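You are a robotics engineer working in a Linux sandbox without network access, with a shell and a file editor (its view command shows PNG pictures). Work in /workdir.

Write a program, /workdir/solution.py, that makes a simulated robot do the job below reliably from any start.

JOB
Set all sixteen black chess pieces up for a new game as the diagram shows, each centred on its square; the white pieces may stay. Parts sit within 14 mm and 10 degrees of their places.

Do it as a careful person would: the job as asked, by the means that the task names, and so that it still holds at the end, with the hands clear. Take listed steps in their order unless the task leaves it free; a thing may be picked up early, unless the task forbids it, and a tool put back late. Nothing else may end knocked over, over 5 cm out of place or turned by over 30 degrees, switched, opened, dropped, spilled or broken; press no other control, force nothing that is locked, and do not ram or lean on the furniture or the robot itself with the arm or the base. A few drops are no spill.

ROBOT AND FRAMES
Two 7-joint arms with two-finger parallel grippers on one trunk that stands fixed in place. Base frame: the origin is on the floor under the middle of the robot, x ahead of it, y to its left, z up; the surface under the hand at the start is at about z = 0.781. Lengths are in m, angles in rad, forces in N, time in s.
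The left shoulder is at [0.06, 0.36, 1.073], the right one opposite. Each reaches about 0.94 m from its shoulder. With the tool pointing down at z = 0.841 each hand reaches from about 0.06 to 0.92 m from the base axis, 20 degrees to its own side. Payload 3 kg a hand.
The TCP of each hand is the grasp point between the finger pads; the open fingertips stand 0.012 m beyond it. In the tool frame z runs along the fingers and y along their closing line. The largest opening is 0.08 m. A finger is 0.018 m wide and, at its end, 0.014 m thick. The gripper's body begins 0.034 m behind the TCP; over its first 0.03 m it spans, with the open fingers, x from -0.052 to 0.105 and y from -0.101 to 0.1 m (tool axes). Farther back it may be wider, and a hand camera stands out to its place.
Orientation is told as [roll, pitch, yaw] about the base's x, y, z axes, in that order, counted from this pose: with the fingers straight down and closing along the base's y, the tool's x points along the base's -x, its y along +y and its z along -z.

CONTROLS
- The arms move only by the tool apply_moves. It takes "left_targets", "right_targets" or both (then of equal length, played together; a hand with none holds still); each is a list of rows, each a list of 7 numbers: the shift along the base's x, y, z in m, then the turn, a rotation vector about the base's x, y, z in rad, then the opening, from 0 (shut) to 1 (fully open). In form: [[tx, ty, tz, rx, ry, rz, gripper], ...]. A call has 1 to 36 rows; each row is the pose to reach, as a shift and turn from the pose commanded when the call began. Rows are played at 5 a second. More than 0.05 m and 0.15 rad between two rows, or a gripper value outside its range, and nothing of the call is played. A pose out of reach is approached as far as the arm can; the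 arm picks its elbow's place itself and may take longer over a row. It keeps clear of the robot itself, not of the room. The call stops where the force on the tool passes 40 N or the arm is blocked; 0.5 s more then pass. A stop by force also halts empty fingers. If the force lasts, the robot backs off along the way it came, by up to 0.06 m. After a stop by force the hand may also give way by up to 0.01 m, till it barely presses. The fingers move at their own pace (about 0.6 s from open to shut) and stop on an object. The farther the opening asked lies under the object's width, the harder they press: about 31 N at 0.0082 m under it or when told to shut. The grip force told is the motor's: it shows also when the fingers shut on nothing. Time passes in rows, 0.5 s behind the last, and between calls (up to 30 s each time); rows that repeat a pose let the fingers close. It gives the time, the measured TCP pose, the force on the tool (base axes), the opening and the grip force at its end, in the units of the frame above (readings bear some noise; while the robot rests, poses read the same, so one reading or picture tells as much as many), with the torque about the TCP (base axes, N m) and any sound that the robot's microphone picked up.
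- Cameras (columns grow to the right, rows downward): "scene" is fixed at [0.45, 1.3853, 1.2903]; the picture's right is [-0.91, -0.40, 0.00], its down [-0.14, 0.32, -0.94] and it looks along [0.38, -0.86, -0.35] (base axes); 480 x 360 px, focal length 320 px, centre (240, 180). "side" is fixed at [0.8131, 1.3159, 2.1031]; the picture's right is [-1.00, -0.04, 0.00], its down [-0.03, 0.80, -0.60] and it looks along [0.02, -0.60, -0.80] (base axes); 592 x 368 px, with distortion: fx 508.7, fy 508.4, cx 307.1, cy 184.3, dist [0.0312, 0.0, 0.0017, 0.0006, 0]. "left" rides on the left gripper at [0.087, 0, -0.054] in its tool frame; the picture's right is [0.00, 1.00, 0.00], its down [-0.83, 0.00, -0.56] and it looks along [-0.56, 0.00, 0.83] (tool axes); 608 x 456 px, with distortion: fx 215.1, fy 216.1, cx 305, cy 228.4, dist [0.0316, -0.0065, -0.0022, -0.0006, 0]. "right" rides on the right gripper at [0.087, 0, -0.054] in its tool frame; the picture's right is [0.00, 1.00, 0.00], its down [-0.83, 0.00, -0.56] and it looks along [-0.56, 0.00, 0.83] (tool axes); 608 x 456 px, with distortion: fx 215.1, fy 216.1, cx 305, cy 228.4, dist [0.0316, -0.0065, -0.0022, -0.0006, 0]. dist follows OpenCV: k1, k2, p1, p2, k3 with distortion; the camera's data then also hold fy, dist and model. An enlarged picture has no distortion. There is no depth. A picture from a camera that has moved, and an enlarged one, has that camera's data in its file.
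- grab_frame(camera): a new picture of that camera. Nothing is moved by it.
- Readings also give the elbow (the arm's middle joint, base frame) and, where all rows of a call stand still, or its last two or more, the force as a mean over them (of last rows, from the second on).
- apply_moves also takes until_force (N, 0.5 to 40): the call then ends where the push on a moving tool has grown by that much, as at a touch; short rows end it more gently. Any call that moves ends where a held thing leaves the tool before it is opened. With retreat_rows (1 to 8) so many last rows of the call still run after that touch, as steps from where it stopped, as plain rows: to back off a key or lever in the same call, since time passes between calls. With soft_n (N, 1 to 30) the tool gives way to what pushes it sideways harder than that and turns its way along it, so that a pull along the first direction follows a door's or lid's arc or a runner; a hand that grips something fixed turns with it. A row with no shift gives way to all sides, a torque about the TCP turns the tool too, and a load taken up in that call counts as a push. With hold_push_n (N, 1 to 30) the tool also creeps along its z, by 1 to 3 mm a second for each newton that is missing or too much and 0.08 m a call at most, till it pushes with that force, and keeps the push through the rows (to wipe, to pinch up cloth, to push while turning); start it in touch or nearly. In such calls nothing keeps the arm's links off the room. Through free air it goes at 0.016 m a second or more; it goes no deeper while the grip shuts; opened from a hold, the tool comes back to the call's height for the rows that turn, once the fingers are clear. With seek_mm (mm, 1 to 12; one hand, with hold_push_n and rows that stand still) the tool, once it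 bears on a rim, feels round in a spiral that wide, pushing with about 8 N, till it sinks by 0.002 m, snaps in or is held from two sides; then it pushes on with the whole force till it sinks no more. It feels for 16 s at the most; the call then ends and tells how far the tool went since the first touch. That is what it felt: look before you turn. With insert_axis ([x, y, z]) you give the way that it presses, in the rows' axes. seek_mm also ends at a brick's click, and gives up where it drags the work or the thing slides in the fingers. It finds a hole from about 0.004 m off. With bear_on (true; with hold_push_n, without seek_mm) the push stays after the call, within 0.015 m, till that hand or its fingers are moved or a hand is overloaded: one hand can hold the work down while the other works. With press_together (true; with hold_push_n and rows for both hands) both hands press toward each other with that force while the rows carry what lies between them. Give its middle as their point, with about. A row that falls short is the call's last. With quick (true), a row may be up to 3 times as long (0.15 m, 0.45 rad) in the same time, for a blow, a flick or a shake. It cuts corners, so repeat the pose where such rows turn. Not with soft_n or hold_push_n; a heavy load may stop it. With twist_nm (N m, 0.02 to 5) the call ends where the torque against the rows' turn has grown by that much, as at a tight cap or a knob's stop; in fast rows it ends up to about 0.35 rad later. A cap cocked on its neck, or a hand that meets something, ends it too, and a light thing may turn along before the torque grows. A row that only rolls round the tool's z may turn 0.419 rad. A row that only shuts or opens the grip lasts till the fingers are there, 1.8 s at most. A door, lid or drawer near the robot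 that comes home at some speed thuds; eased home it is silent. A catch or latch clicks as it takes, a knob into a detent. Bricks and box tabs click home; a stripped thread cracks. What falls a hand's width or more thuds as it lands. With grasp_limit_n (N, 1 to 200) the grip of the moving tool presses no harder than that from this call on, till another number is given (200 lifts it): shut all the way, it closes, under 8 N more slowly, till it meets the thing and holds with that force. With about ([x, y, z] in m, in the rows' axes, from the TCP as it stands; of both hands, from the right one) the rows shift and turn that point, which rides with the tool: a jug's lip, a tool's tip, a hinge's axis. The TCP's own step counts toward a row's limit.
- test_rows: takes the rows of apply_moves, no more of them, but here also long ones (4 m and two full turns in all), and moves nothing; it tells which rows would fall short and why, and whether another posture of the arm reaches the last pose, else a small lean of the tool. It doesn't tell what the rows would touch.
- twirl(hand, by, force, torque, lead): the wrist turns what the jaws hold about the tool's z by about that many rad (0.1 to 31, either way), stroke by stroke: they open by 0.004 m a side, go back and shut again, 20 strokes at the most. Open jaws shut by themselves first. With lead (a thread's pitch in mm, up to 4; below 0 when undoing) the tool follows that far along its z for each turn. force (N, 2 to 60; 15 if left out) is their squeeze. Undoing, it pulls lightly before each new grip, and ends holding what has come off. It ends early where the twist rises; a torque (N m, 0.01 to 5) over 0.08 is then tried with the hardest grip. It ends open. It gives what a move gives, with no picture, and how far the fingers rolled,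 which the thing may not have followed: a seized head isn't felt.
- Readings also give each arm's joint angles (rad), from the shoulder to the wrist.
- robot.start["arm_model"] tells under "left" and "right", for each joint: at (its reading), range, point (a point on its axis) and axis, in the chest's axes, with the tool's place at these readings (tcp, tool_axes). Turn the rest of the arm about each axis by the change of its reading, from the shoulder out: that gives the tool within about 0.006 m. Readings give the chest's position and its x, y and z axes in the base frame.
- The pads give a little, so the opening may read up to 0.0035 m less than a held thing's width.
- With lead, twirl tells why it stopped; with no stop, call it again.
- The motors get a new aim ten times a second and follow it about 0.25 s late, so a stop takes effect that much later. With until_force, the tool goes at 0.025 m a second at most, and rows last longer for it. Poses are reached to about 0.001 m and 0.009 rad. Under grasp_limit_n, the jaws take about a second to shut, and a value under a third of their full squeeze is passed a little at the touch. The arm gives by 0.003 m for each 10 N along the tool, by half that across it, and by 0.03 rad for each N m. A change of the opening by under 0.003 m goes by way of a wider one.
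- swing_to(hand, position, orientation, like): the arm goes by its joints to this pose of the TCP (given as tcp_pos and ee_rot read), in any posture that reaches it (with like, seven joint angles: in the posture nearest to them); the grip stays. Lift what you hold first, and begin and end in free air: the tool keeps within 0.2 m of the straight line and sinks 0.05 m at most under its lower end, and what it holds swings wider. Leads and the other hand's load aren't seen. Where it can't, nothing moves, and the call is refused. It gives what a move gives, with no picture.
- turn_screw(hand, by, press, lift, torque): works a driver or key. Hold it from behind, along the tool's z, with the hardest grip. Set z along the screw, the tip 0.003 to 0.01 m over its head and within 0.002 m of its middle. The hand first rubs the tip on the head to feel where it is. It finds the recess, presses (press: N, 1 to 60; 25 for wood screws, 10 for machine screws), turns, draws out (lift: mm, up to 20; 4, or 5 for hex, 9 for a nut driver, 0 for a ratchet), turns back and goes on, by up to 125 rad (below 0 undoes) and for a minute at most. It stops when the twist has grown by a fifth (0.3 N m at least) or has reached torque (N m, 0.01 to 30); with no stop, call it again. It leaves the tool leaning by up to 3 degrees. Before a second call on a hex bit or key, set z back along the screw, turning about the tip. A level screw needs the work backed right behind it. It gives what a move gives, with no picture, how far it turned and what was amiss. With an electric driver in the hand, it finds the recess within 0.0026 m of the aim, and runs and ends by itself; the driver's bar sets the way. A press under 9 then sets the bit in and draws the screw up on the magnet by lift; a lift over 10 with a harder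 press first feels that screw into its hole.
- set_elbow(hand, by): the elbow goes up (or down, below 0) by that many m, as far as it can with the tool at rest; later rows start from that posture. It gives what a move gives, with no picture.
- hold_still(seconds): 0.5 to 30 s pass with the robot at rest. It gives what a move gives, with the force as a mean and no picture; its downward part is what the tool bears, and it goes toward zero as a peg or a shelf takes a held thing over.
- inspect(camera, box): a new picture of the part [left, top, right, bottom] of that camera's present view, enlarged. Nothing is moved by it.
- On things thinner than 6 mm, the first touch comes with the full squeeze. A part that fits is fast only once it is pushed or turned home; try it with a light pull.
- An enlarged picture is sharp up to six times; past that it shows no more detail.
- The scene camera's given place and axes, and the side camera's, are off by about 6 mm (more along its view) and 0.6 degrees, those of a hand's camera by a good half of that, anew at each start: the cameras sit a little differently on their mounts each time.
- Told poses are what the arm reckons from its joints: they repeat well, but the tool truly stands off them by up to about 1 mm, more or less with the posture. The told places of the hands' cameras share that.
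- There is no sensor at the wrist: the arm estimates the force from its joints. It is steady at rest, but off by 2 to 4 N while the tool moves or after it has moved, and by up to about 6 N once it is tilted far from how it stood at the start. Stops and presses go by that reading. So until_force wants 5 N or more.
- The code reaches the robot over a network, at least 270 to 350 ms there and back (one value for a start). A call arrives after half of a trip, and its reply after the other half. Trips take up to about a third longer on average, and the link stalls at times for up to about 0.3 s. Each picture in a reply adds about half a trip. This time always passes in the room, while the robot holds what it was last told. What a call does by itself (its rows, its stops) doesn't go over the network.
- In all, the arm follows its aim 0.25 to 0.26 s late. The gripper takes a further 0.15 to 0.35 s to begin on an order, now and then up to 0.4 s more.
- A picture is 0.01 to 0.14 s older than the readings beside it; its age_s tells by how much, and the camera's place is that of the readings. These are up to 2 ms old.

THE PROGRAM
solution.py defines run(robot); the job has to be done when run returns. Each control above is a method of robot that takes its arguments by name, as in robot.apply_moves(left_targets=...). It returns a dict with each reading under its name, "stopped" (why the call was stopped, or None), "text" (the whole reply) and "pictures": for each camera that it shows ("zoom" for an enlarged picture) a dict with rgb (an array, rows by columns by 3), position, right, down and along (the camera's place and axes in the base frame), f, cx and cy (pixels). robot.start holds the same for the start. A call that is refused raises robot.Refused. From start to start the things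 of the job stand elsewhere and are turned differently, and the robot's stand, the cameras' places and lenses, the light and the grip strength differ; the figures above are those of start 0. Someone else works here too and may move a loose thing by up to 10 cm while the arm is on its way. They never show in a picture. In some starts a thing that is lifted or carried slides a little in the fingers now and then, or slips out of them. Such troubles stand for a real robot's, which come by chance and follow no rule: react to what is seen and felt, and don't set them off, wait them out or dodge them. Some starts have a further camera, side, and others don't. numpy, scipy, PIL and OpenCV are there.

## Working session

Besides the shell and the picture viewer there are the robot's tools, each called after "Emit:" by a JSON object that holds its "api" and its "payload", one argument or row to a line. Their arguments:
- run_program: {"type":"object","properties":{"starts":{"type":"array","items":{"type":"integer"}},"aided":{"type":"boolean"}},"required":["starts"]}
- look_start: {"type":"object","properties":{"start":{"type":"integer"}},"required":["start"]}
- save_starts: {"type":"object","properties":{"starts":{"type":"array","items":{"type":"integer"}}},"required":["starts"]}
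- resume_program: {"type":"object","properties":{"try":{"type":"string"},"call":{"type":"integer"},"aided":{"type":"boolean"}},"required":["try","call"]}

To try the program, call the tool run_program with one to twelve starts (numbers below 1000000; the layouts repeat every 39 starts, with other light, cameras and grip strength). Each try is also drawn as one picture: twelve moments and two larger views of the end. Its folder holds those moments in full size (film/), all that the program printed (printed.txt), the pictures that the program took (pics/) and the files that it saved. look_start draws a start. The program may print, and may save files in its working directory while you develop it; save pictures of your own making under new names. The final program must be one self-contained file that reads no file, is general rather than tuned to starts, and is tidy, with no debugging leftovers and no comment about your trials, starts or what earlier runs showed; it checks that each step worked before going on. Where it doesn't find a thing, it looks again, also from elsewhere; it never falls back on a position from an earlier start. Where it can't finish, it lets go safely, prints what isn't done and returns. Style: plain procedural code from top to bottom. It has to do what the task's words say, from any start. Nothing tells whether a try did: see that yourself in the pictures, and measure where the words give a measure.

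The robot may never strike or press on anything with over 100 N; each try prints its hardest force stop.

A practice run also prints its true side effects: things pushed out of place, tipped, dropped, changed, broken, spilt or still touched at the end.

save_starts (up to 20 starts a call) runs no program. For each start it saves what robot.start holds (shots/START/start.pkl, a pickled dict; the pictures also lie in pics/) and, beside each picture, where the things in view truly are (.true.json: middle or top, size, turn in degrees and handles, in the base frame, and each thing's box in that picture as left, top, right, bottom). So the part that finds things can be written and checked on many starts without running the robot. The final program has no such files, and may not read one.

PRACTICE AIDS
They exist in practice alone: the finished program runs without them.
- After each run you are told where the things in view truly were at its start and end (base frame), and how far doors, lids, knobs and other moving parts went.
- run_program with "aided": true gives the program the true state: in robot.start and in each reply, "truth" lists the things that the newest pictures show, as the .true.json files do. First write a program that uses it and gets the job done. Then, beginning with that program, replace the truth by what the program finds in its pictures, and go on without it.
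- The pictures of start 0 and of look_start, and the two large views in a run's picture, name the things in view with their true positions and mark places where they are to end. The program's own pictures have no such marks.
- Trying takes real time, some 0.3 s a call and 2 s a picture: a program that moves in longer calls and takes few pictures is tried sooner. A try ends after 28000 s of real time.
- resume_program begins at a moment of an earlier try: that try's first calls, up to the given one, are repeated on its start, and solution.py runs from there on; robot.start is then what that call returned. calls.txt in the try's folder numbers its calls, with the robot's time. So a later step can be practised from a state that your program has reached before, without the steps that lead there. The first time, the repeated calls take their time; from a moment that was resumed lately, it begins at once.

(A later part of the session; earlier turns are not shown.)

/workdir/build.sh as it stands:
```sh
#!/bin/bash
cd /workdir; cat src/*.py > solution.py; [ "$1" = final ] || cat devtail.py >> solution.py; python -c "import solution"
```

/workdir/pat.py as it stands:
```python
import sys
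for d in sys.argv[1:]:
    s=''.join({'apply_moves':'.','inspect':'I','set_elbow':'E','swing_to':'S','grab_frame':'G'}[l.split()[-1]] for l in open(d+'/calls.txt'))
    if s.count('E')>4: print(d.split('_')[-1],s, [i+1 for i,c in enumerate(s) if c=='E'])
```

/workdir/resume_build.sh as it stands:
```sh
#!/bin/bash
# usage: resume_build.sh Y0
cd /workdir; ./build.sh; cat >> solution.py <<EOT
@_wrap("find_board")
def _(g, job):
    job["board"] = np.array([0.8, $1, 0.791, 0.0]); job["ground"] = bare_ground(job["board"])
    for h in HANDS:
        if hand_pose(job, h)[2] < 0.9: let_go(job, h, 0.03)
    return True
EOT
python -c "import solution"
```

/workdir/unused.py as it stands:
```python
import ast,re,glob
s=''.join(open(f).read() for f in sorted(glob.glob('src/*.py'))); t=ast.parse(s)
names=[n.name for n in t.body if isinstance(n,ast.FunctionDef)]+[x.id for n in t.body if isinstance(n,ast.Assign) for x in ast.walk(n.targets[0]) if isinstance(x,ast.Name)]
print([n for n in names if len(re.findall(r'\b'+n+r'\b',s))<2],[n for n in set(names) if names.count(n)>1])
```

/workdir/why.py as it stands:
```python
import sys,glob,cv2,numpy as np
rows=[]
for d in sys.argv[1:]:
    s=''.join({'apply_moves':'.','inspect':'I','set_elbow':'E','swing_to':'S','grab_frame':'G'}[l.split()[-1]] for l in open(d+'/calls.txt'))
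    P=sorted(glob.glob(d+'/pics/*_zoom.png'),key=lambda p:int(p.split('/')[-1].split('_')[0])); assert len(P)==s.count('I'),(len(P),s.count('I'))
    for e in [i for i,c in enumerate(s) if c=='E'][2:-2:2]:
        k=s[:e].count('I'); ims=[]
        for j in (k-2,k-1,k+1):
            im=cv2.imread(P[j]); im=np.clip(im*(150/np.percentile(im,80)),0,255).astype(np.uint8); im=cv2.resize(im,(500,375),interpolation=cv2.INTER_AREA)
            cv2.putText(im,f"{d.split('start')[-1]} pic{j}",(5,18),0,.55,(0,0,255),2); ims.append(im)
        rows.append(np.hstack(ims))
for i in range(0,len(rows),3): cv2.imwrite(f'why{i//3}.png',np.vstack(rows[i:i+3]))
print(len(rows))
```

View /workdir/why0.png

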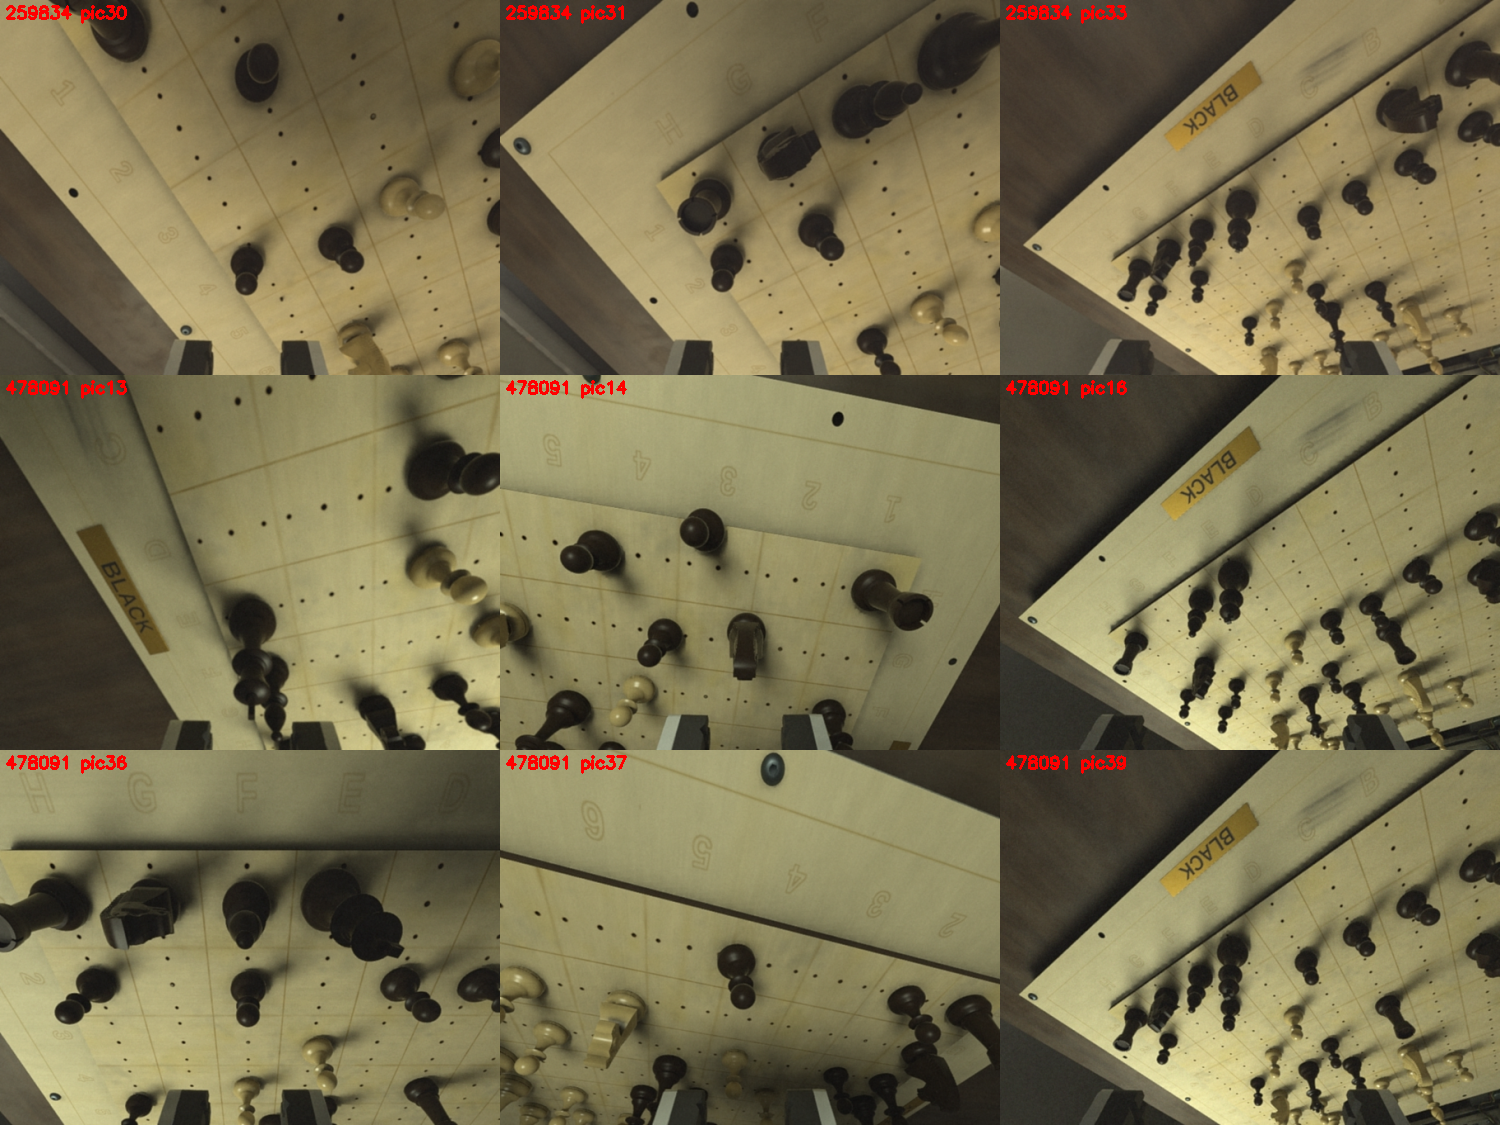

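View /workdir/why1.png

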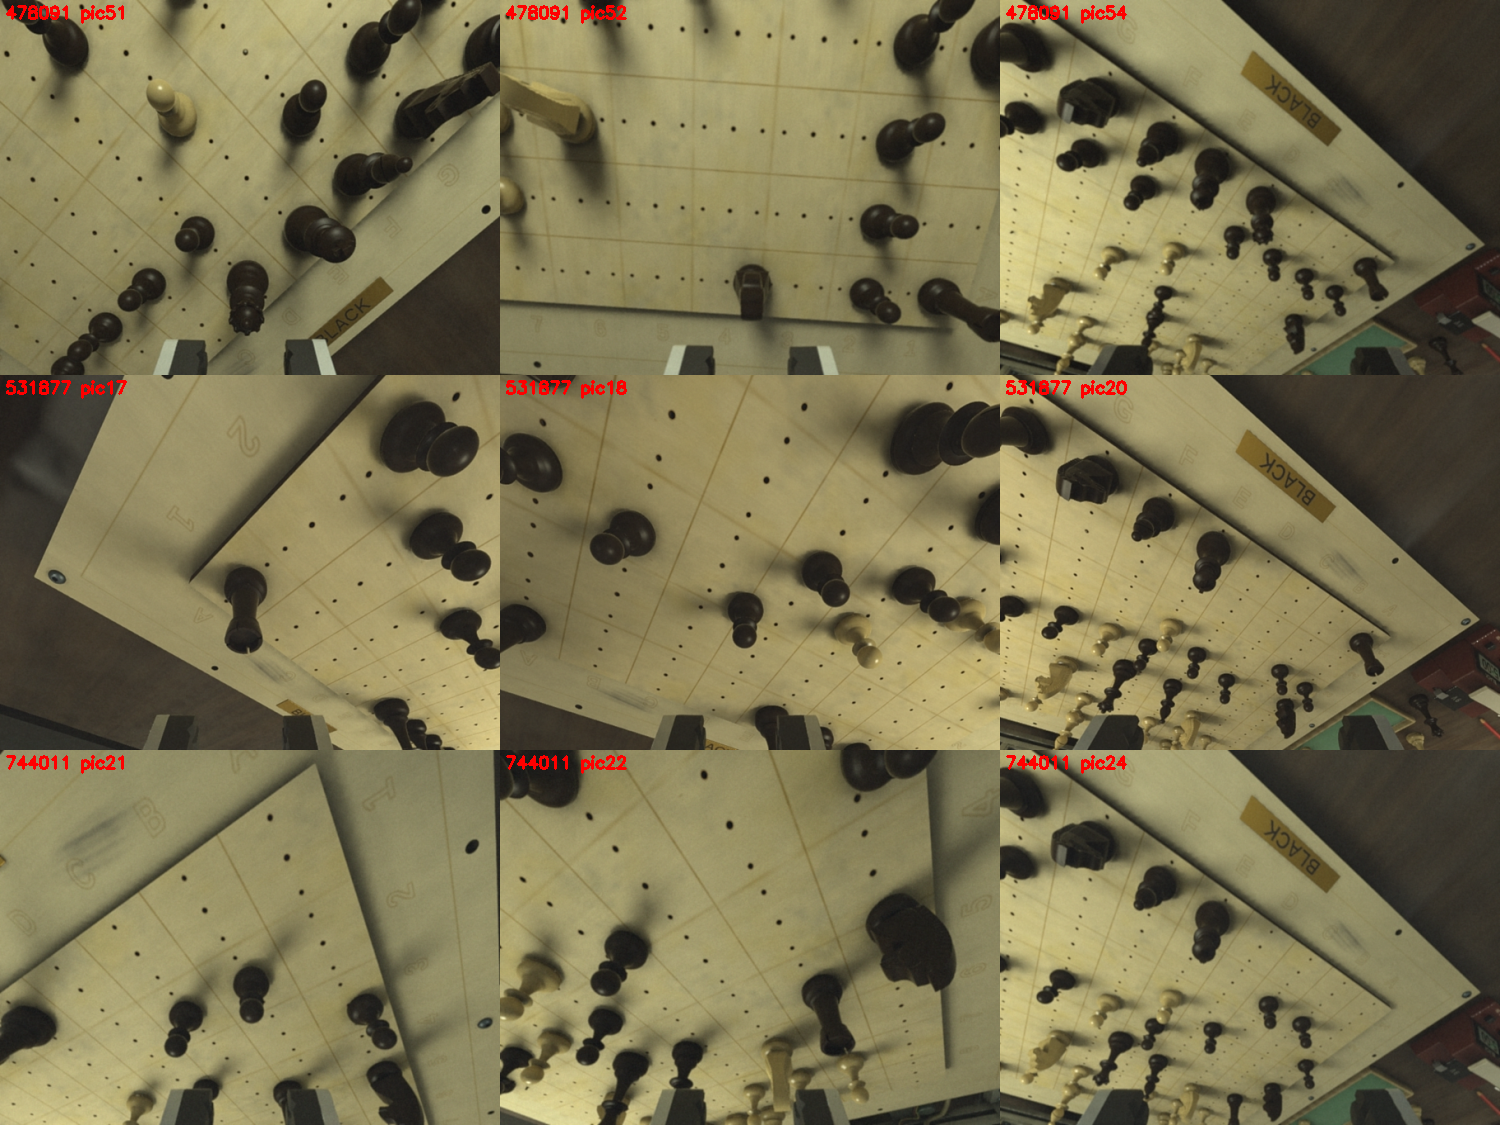

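View /workdir/why2.png

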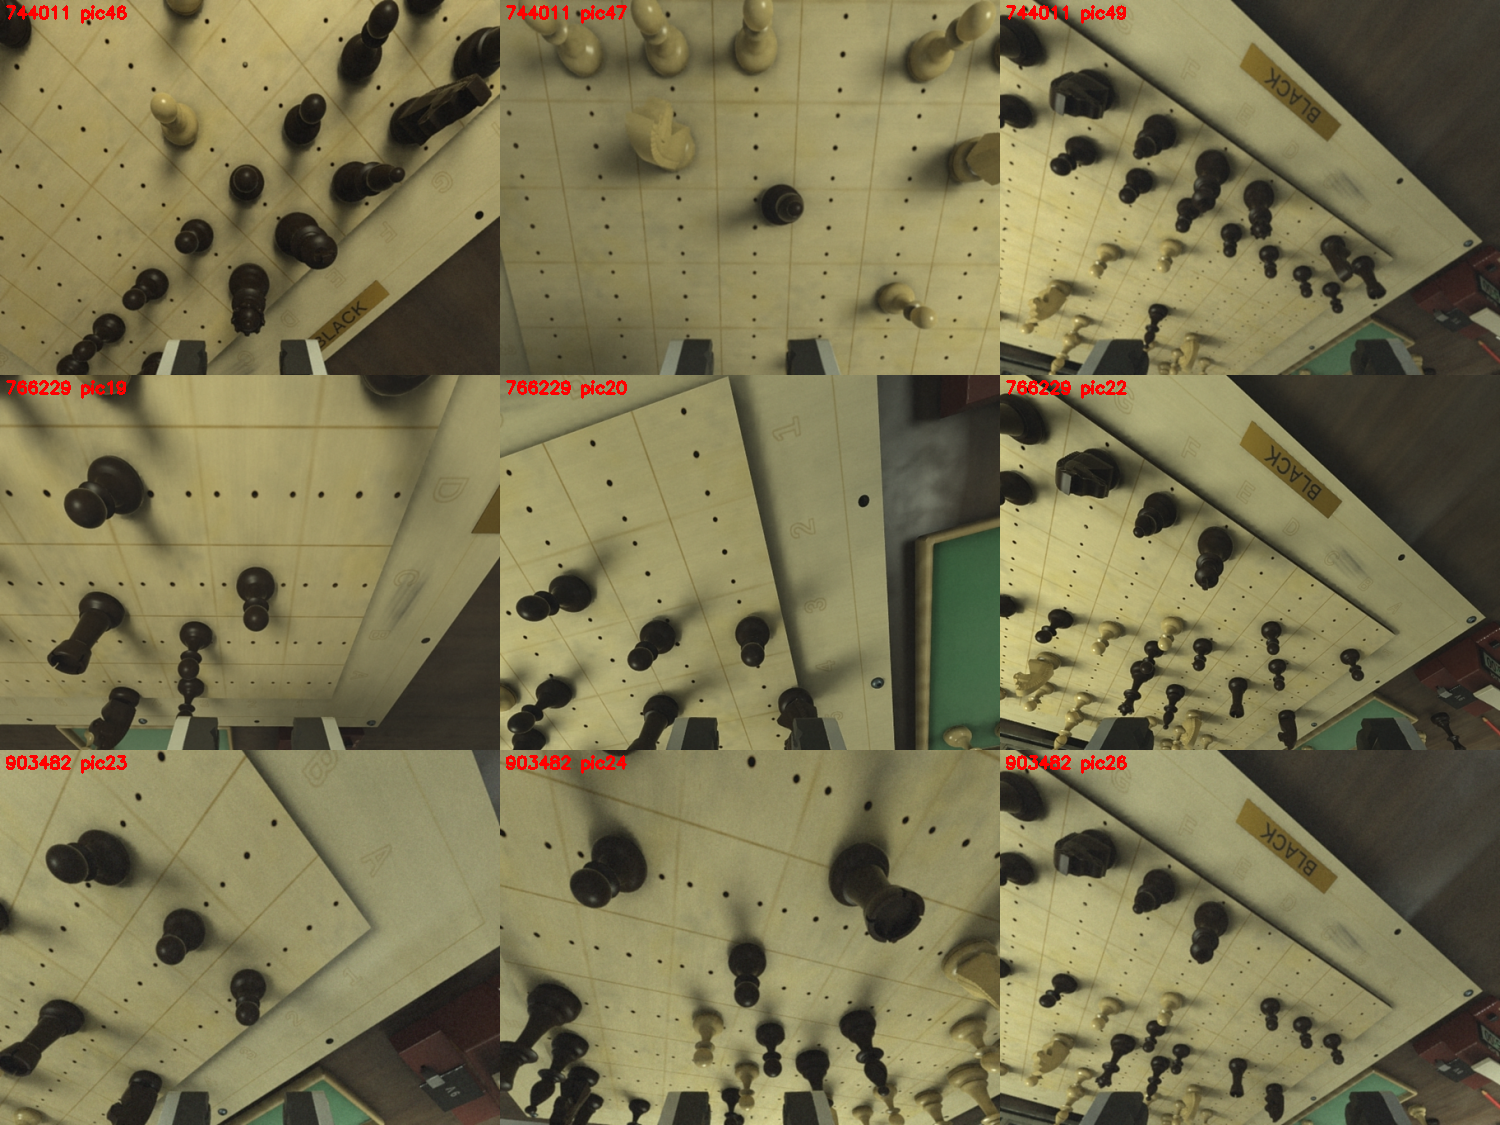

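```bash
cd /workdir; sed -n 196,214p runs/032_start744011/calls.txt | tr '\n' ';'; sed 's/\[0.8, \$1/[0.85, $1/' resume_build.sh > resume8.sh; chmod +x resume8.sh; ./build.sh; tail -3 solution.py
```

```text
196 452.7 s apply_moves;197 456.1 s apply_moves;198 459.7 s apply_moves;199 461.3 s apply_moves;200 461.6 s inspect;201 464.9 s apply_moves;202 466.4 s apply_moves;203 470.7 s apply_moves;204 475.7 s apply_moves;205 477.9 s apply_moves;206 479.1 s apply_moves;207 480.7 s apply_moves;208 484.4 s apply_moves;209 488.4 s apply_moves;210 489.9 s apply_moves;211 492.2 s swing_to;212 493.4 s set_elbow;213 496.8 s apply_moves;214 497.2 s inspect;        print("surveys", len(_LOG["surveys"]), "moves", sum(" MOVE " in l for l in _OUT), "failed", sum("FAILED" in l for l in _OUT), "sounds", sum("SOUND" in l for l in _OUT), "stops", sum("travel False" in l for l in _OUT), "elbow", _LOG.get("elbow"), "swings", sum("SWING" in l for l in _OUT))
_run = run
def run(robot): _run(robot)
```

Emit:
{"api": "run_program", "payload": {
  "starts": [744011],
  "aided": true
}}

```text
start 744011: the program ran to its end; ended at 597 s after 261 calls; force stops 0; side effects: none; picture: runs/033_start744011/film.png
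truly, at the start (base frame, m): black rook middle [0.833, 0.159, 0.818], turned -161.0 degrees; black knight middle [0.853, 0.241, 0.82], turned -81.0 degrees; black bishop middle [0.893, 0.059, 0.824], turned 36.0 degrees; black queen middle [0.88, 0.0, 0.829], turned -4.0 degrees; black king middle [0.682, 0.215, 0.834], turned -123.0 degrees; black bishop middle [0.719, -0.042, 0.824], turned -72.0 degrees; black knight middle [0.768, -0.099, 0.82], turned 20.0 degrees; black rook middle [0.65, -0.001, 0.818], turned -63.0 degrees; black pawn middle [0.776, 0.248, 0.813], turned -87.0 degrees; black pawn middle [0.758, 0.185, 0.813], turned -68.0 degrees; black pawn middle [0.737, 0.112, 0.813], turned 104.0 degrees; black pawn middle [0.791, 0.094, 0.813], turned -10.0 degrees; black pawn middle [0.828, 0.028, 0.813], turned -75.0 degrees; black pawn middle [0.838, -0.151, 0.813], turned -17.0 degrees; black pawn middle [0.819, -0.085, 0.813], turned -74.0 degrees; black pawn middle [0.739, -0.161, 0.813], turned 77.0 degrees
truly, at the end (base frame, m): black rook middle [0.661, 0.238, 0.818], turned -85.0 degrees; black knight middle [0.662, 0.186, 0.82], turned 89.0 degrees; black bishop middle [0.662, 0.13, 0.824], turned -68.0 degrees; black queen middle [0.661, 0.077, 0.829], turned -109.0 degrees; black king middle [0.661, 0.022, 0.834], turned -123.0 degrees; black bishop middle [0.662, -0.033, 0.824], turned -72.0 degrees; black knight middle [0.663, -0.085, 0.82], turned 93.0 degrees; black rook middle [0.663, -0.141, 0.818], turned -48.0 degrees; black pawn middle [0.715, 0.238, 0.813], turned -87.0 degrees; black pawn middle [0.716, 0.184, 0.813], turned -69.0 degrees; black pawn middle [0.716, 0.132, 0.813], turned 103.0 degrees; black pawn middle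 [0.716, 0.077, 0.813], turned -2.0 degrees; black pawn middle [0.716, 0.021, 0.813], turned -150.0 degrees; black pawn middle [0.718, -0.085, 0.814], turned 103.0 degrees; black pawn middle [0.716, -0.032, 0.813], turned 46.0 degrees; black pawn middle [0.717, -0.139, 0.813], turned 78.0 degrees
All sixteen black pieces stand on their squares.
surveys 4 moves 18 failed 2 sounds 0 stops 1 elbow 1.0711 swings 1
```

```bash
cd /workdir; cp final_v2.py solution.py; d=$(ls -d runs/033_*); grep -v "^    [bq]" $d/dev.txt | tail -22 | cut -c1-330
```

```text
    pick True err [-0.4 -0.1 -0.1] [-0.1  0.4] gap 14.3 exp 15.0 F [-0.9, -1.0, 2.2] q [ 0.08  1.09 -0.03  1.    0.6   1.01  1.5 ]
    letgo at [-189.5, 135.3, 50.7] [-90.  -28.1] gap 14.3 F [-0.1, -1.3, 0.8] q [ 0.29  0.65  0.11  1.74 -0.61  1.05 -0.79]
    confirm v44 True shift [0.  2.2] purity 0.82 stray 111 bknight [-189.0, 137.2, 0.0] tilt 0 az 90  TRUE black knight d [-0.4  0.5  0.3] yaw 89.0 tilt 0
[409s #184] MOVE bqueen [29.5, -48.9, 0.0] tilt 0 square left -> [-189.0, 27.0] yaw -30>-135 lean 35>35 cost 13.0
    confirm v45 True shift [-0.5 -0.3] purity 0.92 stray 32 bqueen [29.0, -49.2, 0.0] tilt 0  TRUE black queen d [-0.   0.5  0. ] yaw -4.0 tilt 0
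    pick True err [ 0.7  0.3 -0.5] [ 0.3 -0.3] gap 17.5 exp 17.6 F [-3.3, -1.9, 2.6] q [ 0.35  1.29  0.13  0.75 -0.06  0.5  -0.13]
    letgo at [-189.5, 26.9, 69.3] [-135.    34.8] gap 17.5 F [1.3, -0.5, 1.0] q [-0.32  1.    0.85  1.48 -0.16  1.16 -1.94]
    confirm v46 True shift [-1.1  0.7] purity 0.96 stray 5 bqueen [-190.1, 27.7, 0.0] tilt 0  TRUE black queen d [-0.3  0.   0. ] yaw -109.0 tilt 0
[433s #196] MOVE bbishop [43.0, 9.8, 0.0] tilt 0 square left -> [-189.0, 81.0] yaw -180>45 lean -35>-35 cost 32.2
    confirm v47 True shift [-0.4  1.2] purity 0.94 stray 0 bbishop [42.6, 11.0, 0.0] tilt 0  TRUE black bishop d [0.5 1.8 0. ] yaw 36.0 tilt 0
    pick True err [ 0.   0.7 -0.1] [-0.2 -0. ] gap 13.2 exp 14.4 F [-2.1, -2.4, -0.4] q [ 0.15  1.33  0.47  0.76 -0.99  0.64 -2.33]
[448s #201]     travel False left stopped None at [ 0.831  0.079  0.917 -2.111 -0.613] goal [ 0.662  0.13   0.87   0.785 -0.611] gap 0.0132 F [0.4, -1.0, -0.9] q [ 0.43  1.33  0.25  0.41 -0.87  1.43 -1.49] | ['left hand out of reach, approached as far as the arm can: row 16 (row 16: the arm is stretched; short by 0.003 m and 0.0
    letgo at [42.6, 10.1, 54.0] [-179.8  -35.2] gap 13.2 F [-2.4, -2.9, 0.6] q [ 0.28  1.28  0.17  0.79 -0.64  0.56 -2.4 ]
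[458s #205]   FAILED
[468s #209]     SWING True left [-0.15  0.26 -0.33  1.96  0.1   0.94 -0.54] [-0.53  0.25  0.07  1.96 -0.03  0.93 -0.45]
[500s #228] SURVEY None views 48.. board [0.851 0.05  0.791 0.003] cpu 14 black 16 todo 1
[500s #228] MOVE bbishop [43.3, 8.7, 0.0] tilt 0 square left -> [-189.0, 81.0] yaw -30>-135 lean 35>35 cost 15.7
    confirm v56 True shift [-1.1 -0.7] purity 0.91 stray 26 bbishop [42.2, 8.0, 0.0] tilt 0  TRUE black bishop d [-0.8 -0.3  0. ] yaw 36.0 tilt 0
    pick True err [-0.1  0.3 -0.4] [0.2 0. ] gap 13.2 exp 14.4 F [-1.0, -1.2, 1.2] q [ 0.12  1.3   0.44  0.85 -0.44  0.46 -0.07]
    letgo at [-188.4, 80.5, 54.0] [-134.8   35.2] gap 13.2 F [1.1, -2.1, 2.6] q [-0.58  1.23  1.13  1.52 -0.53  1.25 -1.8 ]
    confirm v57 True shift [-0.3  0. ] purity 0.94 stray 13 bbishop [-189.3, 81.0, 0.0] tilt 0  TRUE black bishop d [-0.5  0.1  0. ] yaw -68.0 tilt 0
[578s #260] SURVEY None views 58.. board [0.851 0.05  0.791 0.004] cpu 16 black 16 todo 0
```

```bash
cd /workdir; md5sum solution.py final_v2.py; python unused.py; tail -12 solution.py
```

```text
bcf636018523224b960671158f958c85  solution.py
bcf636018523224b960671158f958c85  final_v2.py
['run'] []
                break


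def run(robot):
    job = {"robot": robot, "reading": robot.start, "mount": {hand: np.zeros(6) for hand in HANDS},
           "pieces": [], "avoid": [], "set aside": [], "working": "right", "idle": 0}
    if not find_board(job):
        print("Not done: the board could not be found, so no piece was moved.")
        return
    set_up_pieces(job)
    undone = left_to_do(job) + [f"the {hand} hand is not parked" for hand in HANDS if not park(job, hand)]
    print("Not done: " + "; ".join(undone) + "." if undone else "All sixteen black pieces stand on their squares.")
```

Emit:
{"api": "run_program", "payload": {
  "starts": [574629,138457]
}}

```text
start 574629: the program ran to its end; ended at 492 s after 213 calls; force stops 0; side effects: none; picture: runs/034_start574629/film.png
truly, at the start (base frame, m): black rook middle [0.777, 0.082, 0.818], turned -76.0 degrees; black knight middle [0.784, 0.197, 0.82], turned -87.0 degrees; black bishop middle [0.828, 0.006, 0.824], turned 10.0 degrees; black queen middle [0.844, -0.047, 0.829], turned -92.0 degrees; black king middle [0.614, 0.133, 0.834], turned -164.0 degrees; black bishop middle [0.678, -0.064, 0.824], turned -90.0 degrees; black knight middle [0.705, -0.148, 0.82], turned -24.0 degrees; black rook middle [0.543, 0.0, 0.794], turned -92.0 degrees; black pawn middle [0.715, 0.192, 0.813], turned -92.0 degrees; black pawn middle [0.687, 0.139, 0.813], turned -9.0 degrees; black pawn middle [0.698, 0.091, 0.813], turned -78.0 degrees; black pawn middle [0.697, 0.023, 0.813], turned 97.0 degrees; black pawn middle [0.784, -0.007, 0.813], turned -91.0 degrees; black pawn middle [0.765, -0.21, 0.813], turned -136.0 degrees; black pawn middle [0.79, -0.139, 0.813], turned -99.0 degrees; black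 pawn middle [0.703, -0.264, 0.791], turned 8.0 degrees
truly, at the end (base frame, m): black rook middle [0.612, 0.189, 0.818], turned -122.0 degrees; black knight middle [0.611, 0.138, 0.82], turned 90.0 degrees; black bishop middle [0.613, 0.083, 0.824], turned -81.0 degrees; black queen middle [0.613, 0.026, 0.829], turned -2.0 degrees; black king middle [0.613, -0.027, 0.834], turned -164.0 degrees; black bishop middle [0.612, -0.081, 0.824], turned -90.0 degrees; black knight middle [0.612, -0.133, 0.82], turned 92.0 degrees; black rook middle [0.611, -0.19, 0.818], turned -142.0 degrees; black pawn middle [0.666, 0.189, 0.813], turned -93.0 degrees; black pawn middle [0.665, 0.135, 0.813], turned -9.0 degrees; black pawn middle [0.666, 0.08, 0.813], turned -63.0 degrees; black pawn middle [0.666, 0.027, 0.813], turned 98.0 degrees; black pawn middle [0.667, -0.027, 0.813], turned 164.0 degrees; black pawn middle [0.669, -0.137, 0.814], turned -136.0 degrees; black pawn middle [0.665, -0.081, 0.813], turned -99.0 degrees; black pawn middle [0.665, -0.189, 0.813], turned 178.0 degrees
All sixteen black pieces stand on their squares.

start 138457: the program ran to its end; ended at 617 s after 255 calls; force stops 0; side effects: none; picture: runs/034_start138457/film.png
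truly, at the start (base frame, m): black rook middle [0.781, 0.079, 0.818], turned -96.0 degrees; black knight middle [0.795, 0.181, 0.82], turned 97.0 degrees; black bishop middle [0.832, 0.038, 0.824], turned 10.0 degrees; black queen middle [0.821, -0.013, 0.829], turned -87.0 degrees; black king middle [0.63, 0.134, 0.834], turned 146.0 degrees; black bishop middle [0.661, -0.079, 0.824], turned -89.0 degrees; black knight middle [0.72, -0.123, 0.82], turned -145.0 degrees; black rook middle [0.631, -0.018, 0.818], turned -99.0 degrees; black pawn middle [0.74, 0.181, 0.813], turned -56.0 degrees; black pawn middle [0.701, 0.135, 0.813], turned -93.0 degrees; black pawn middle [0.725, 0.089, 0.813], turned -72.0 degrees; black pawn middle [0.687, 0.026, 0.813], turned -85.0 degrees; black pawn middle [0.768, -0.031, 0.813], turned -90.0 degrees; black pawn middle [0.808, -0.254, 0.791], turned -153.0 degrees; black pawn middle [0.797, -0.134, 0.813], turned 3.0 degrees; black pawn middle [0.748, -0.265, 0.791], turned -18.0 degrees
truly, at the end (base frame, m): black rook middle [0.61, 0.188, 0.818], turned -141.0 degrees; black knight middle [0.611, 0.134, 0.82], turned 88.0 degrees; black bishop middle [0.61, 0.081, 0.824], turned -79.0 degrees; black queen middle [0.611, 0.028, 0.829], turned 3.0 degrees; black king middle [0.614, -0.028, 0.834], turned 145.0 degrees; black bishop middle [0.613, -0.083, 0.824], turned -88.0 degrees; black knight middle [0.611, -0.133, 0.82], turned 89.0 degrees; black rook middle [0.613, -0.19, 0.818], turned -99.0 degrees; black pawn middle [0.664, 0.188, 0.813], turned -57.0 degrees; black pawn middle [0.665, 0.134, 0.813], turned -93.0 degrees; black pawn middle [0.666, 0.079, 0.813], turned -72.0 degrees; black pawn middle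 [0.667, 0.027, 0.813], turned -85.0 degrees; black pawn middle [0.665, -0.028, 0.813], turned 120.0 degrees; black pawn middle [0.67, -0.136, 0.814], turned 4.0 degrees; black pawn middle [0.667, -0.081, 0.813], turned 2.0 degrees; black pawn middle [0.666, -0.191, 0.813], turned -74.0 degrees
All sixteen black pieces stand on their squares.
```

```bash
cd /workdir; python pat.py runs/034_*; python why.py runs/034_start138457; md5sum solution.py
```

```text
start138457 .E.I.I.I.I.E.I.I.I.I...I.........I...I.........E..I.I.I.I.E.I.I.I.I...I......I.I.........I.I......I.I......I.I......I.I......I..I......I.I......I.I......I.I......I.I......I...I.......I.I......I.I......I.I......I...I......I....I.......IE.I.I.I.I.E.I.I.I.I. [2, 12, 48, 59, 236, 246]
1
bcf636018523224b960671158f958c85  solution.py
```

```bash
cd /workdir; sed -n 34,49p runs/034_start138457/calls.txt | tr '\n' ';'; python - <<'E'
import glob,cv2,numpy as np
P=sorted(glob.glob('runs/034_start138457/pics/*_zoom.png'),key=lambda p:int(p.split('/')[-1].split('_')[0]))
ims=[]
for j in (8,9,10,12,14,19):
    im=cv2.imread(P[j]); im=np.clip(im*(150/np.percentile(im,80)),0,255).astype(np.uint8); im=cv2.resize(im,(440,330),interpolation=cv2.INTER_AREA)
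    cv2.putText(im,P[j].split('/')[-1],(5,18),0,.55,(0,0,255),2); ims.append(im)
cv2.imwrite('m.png',np.vstack([np.hstack(ims[:3]),np.hstack(ims[3:])]))
E
```

```text
34 96.2 s inspect;35 100.5 s apply_moves;36 103.5 s apply_moves;37 105.1 s apply_moves;38 105.5 s inspect;39 109.0 s apply_moves;40 110.5 s apply_moves;41 114.7 s apply_moves;42 117.4 s apply_moves;43 121.2 s apply_moves;44 124.5 s apply_moves;45 126.8 s apply_moves;46 128.2 s apply_moves;47 130.1 s apply_moves;48 131.6 s set_elbow;49 136.1 s apply_moves;
```

View /workdir/m.png

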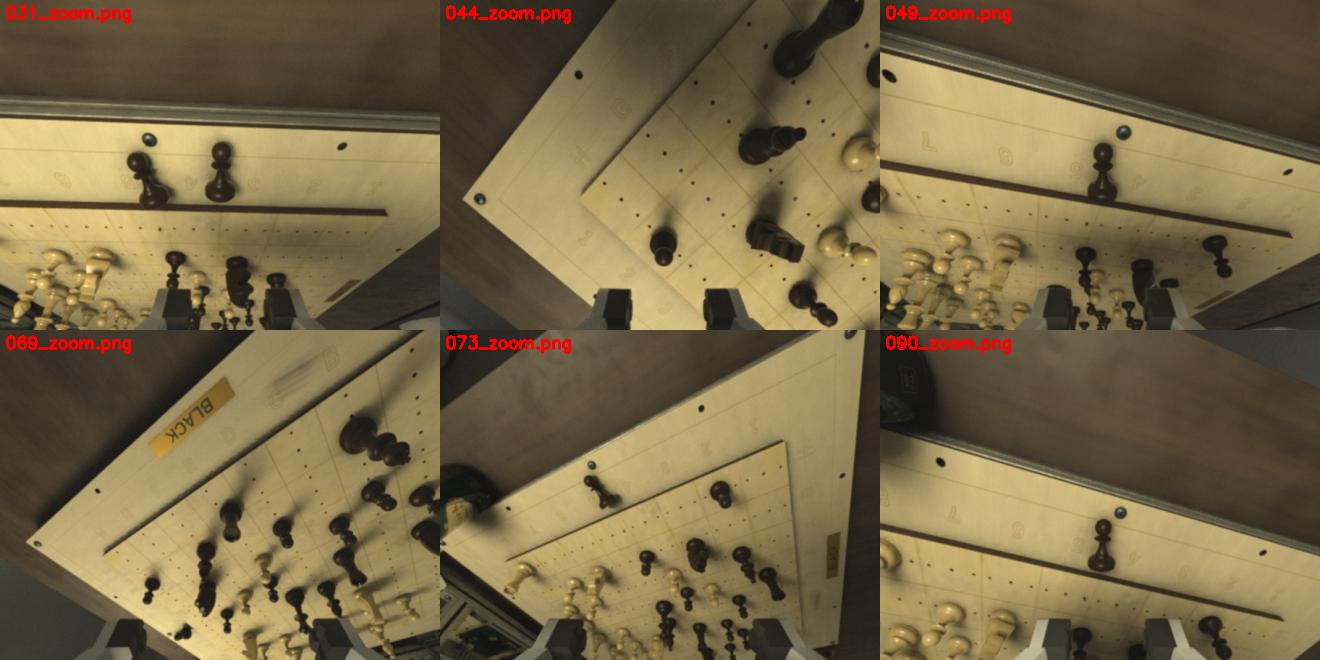

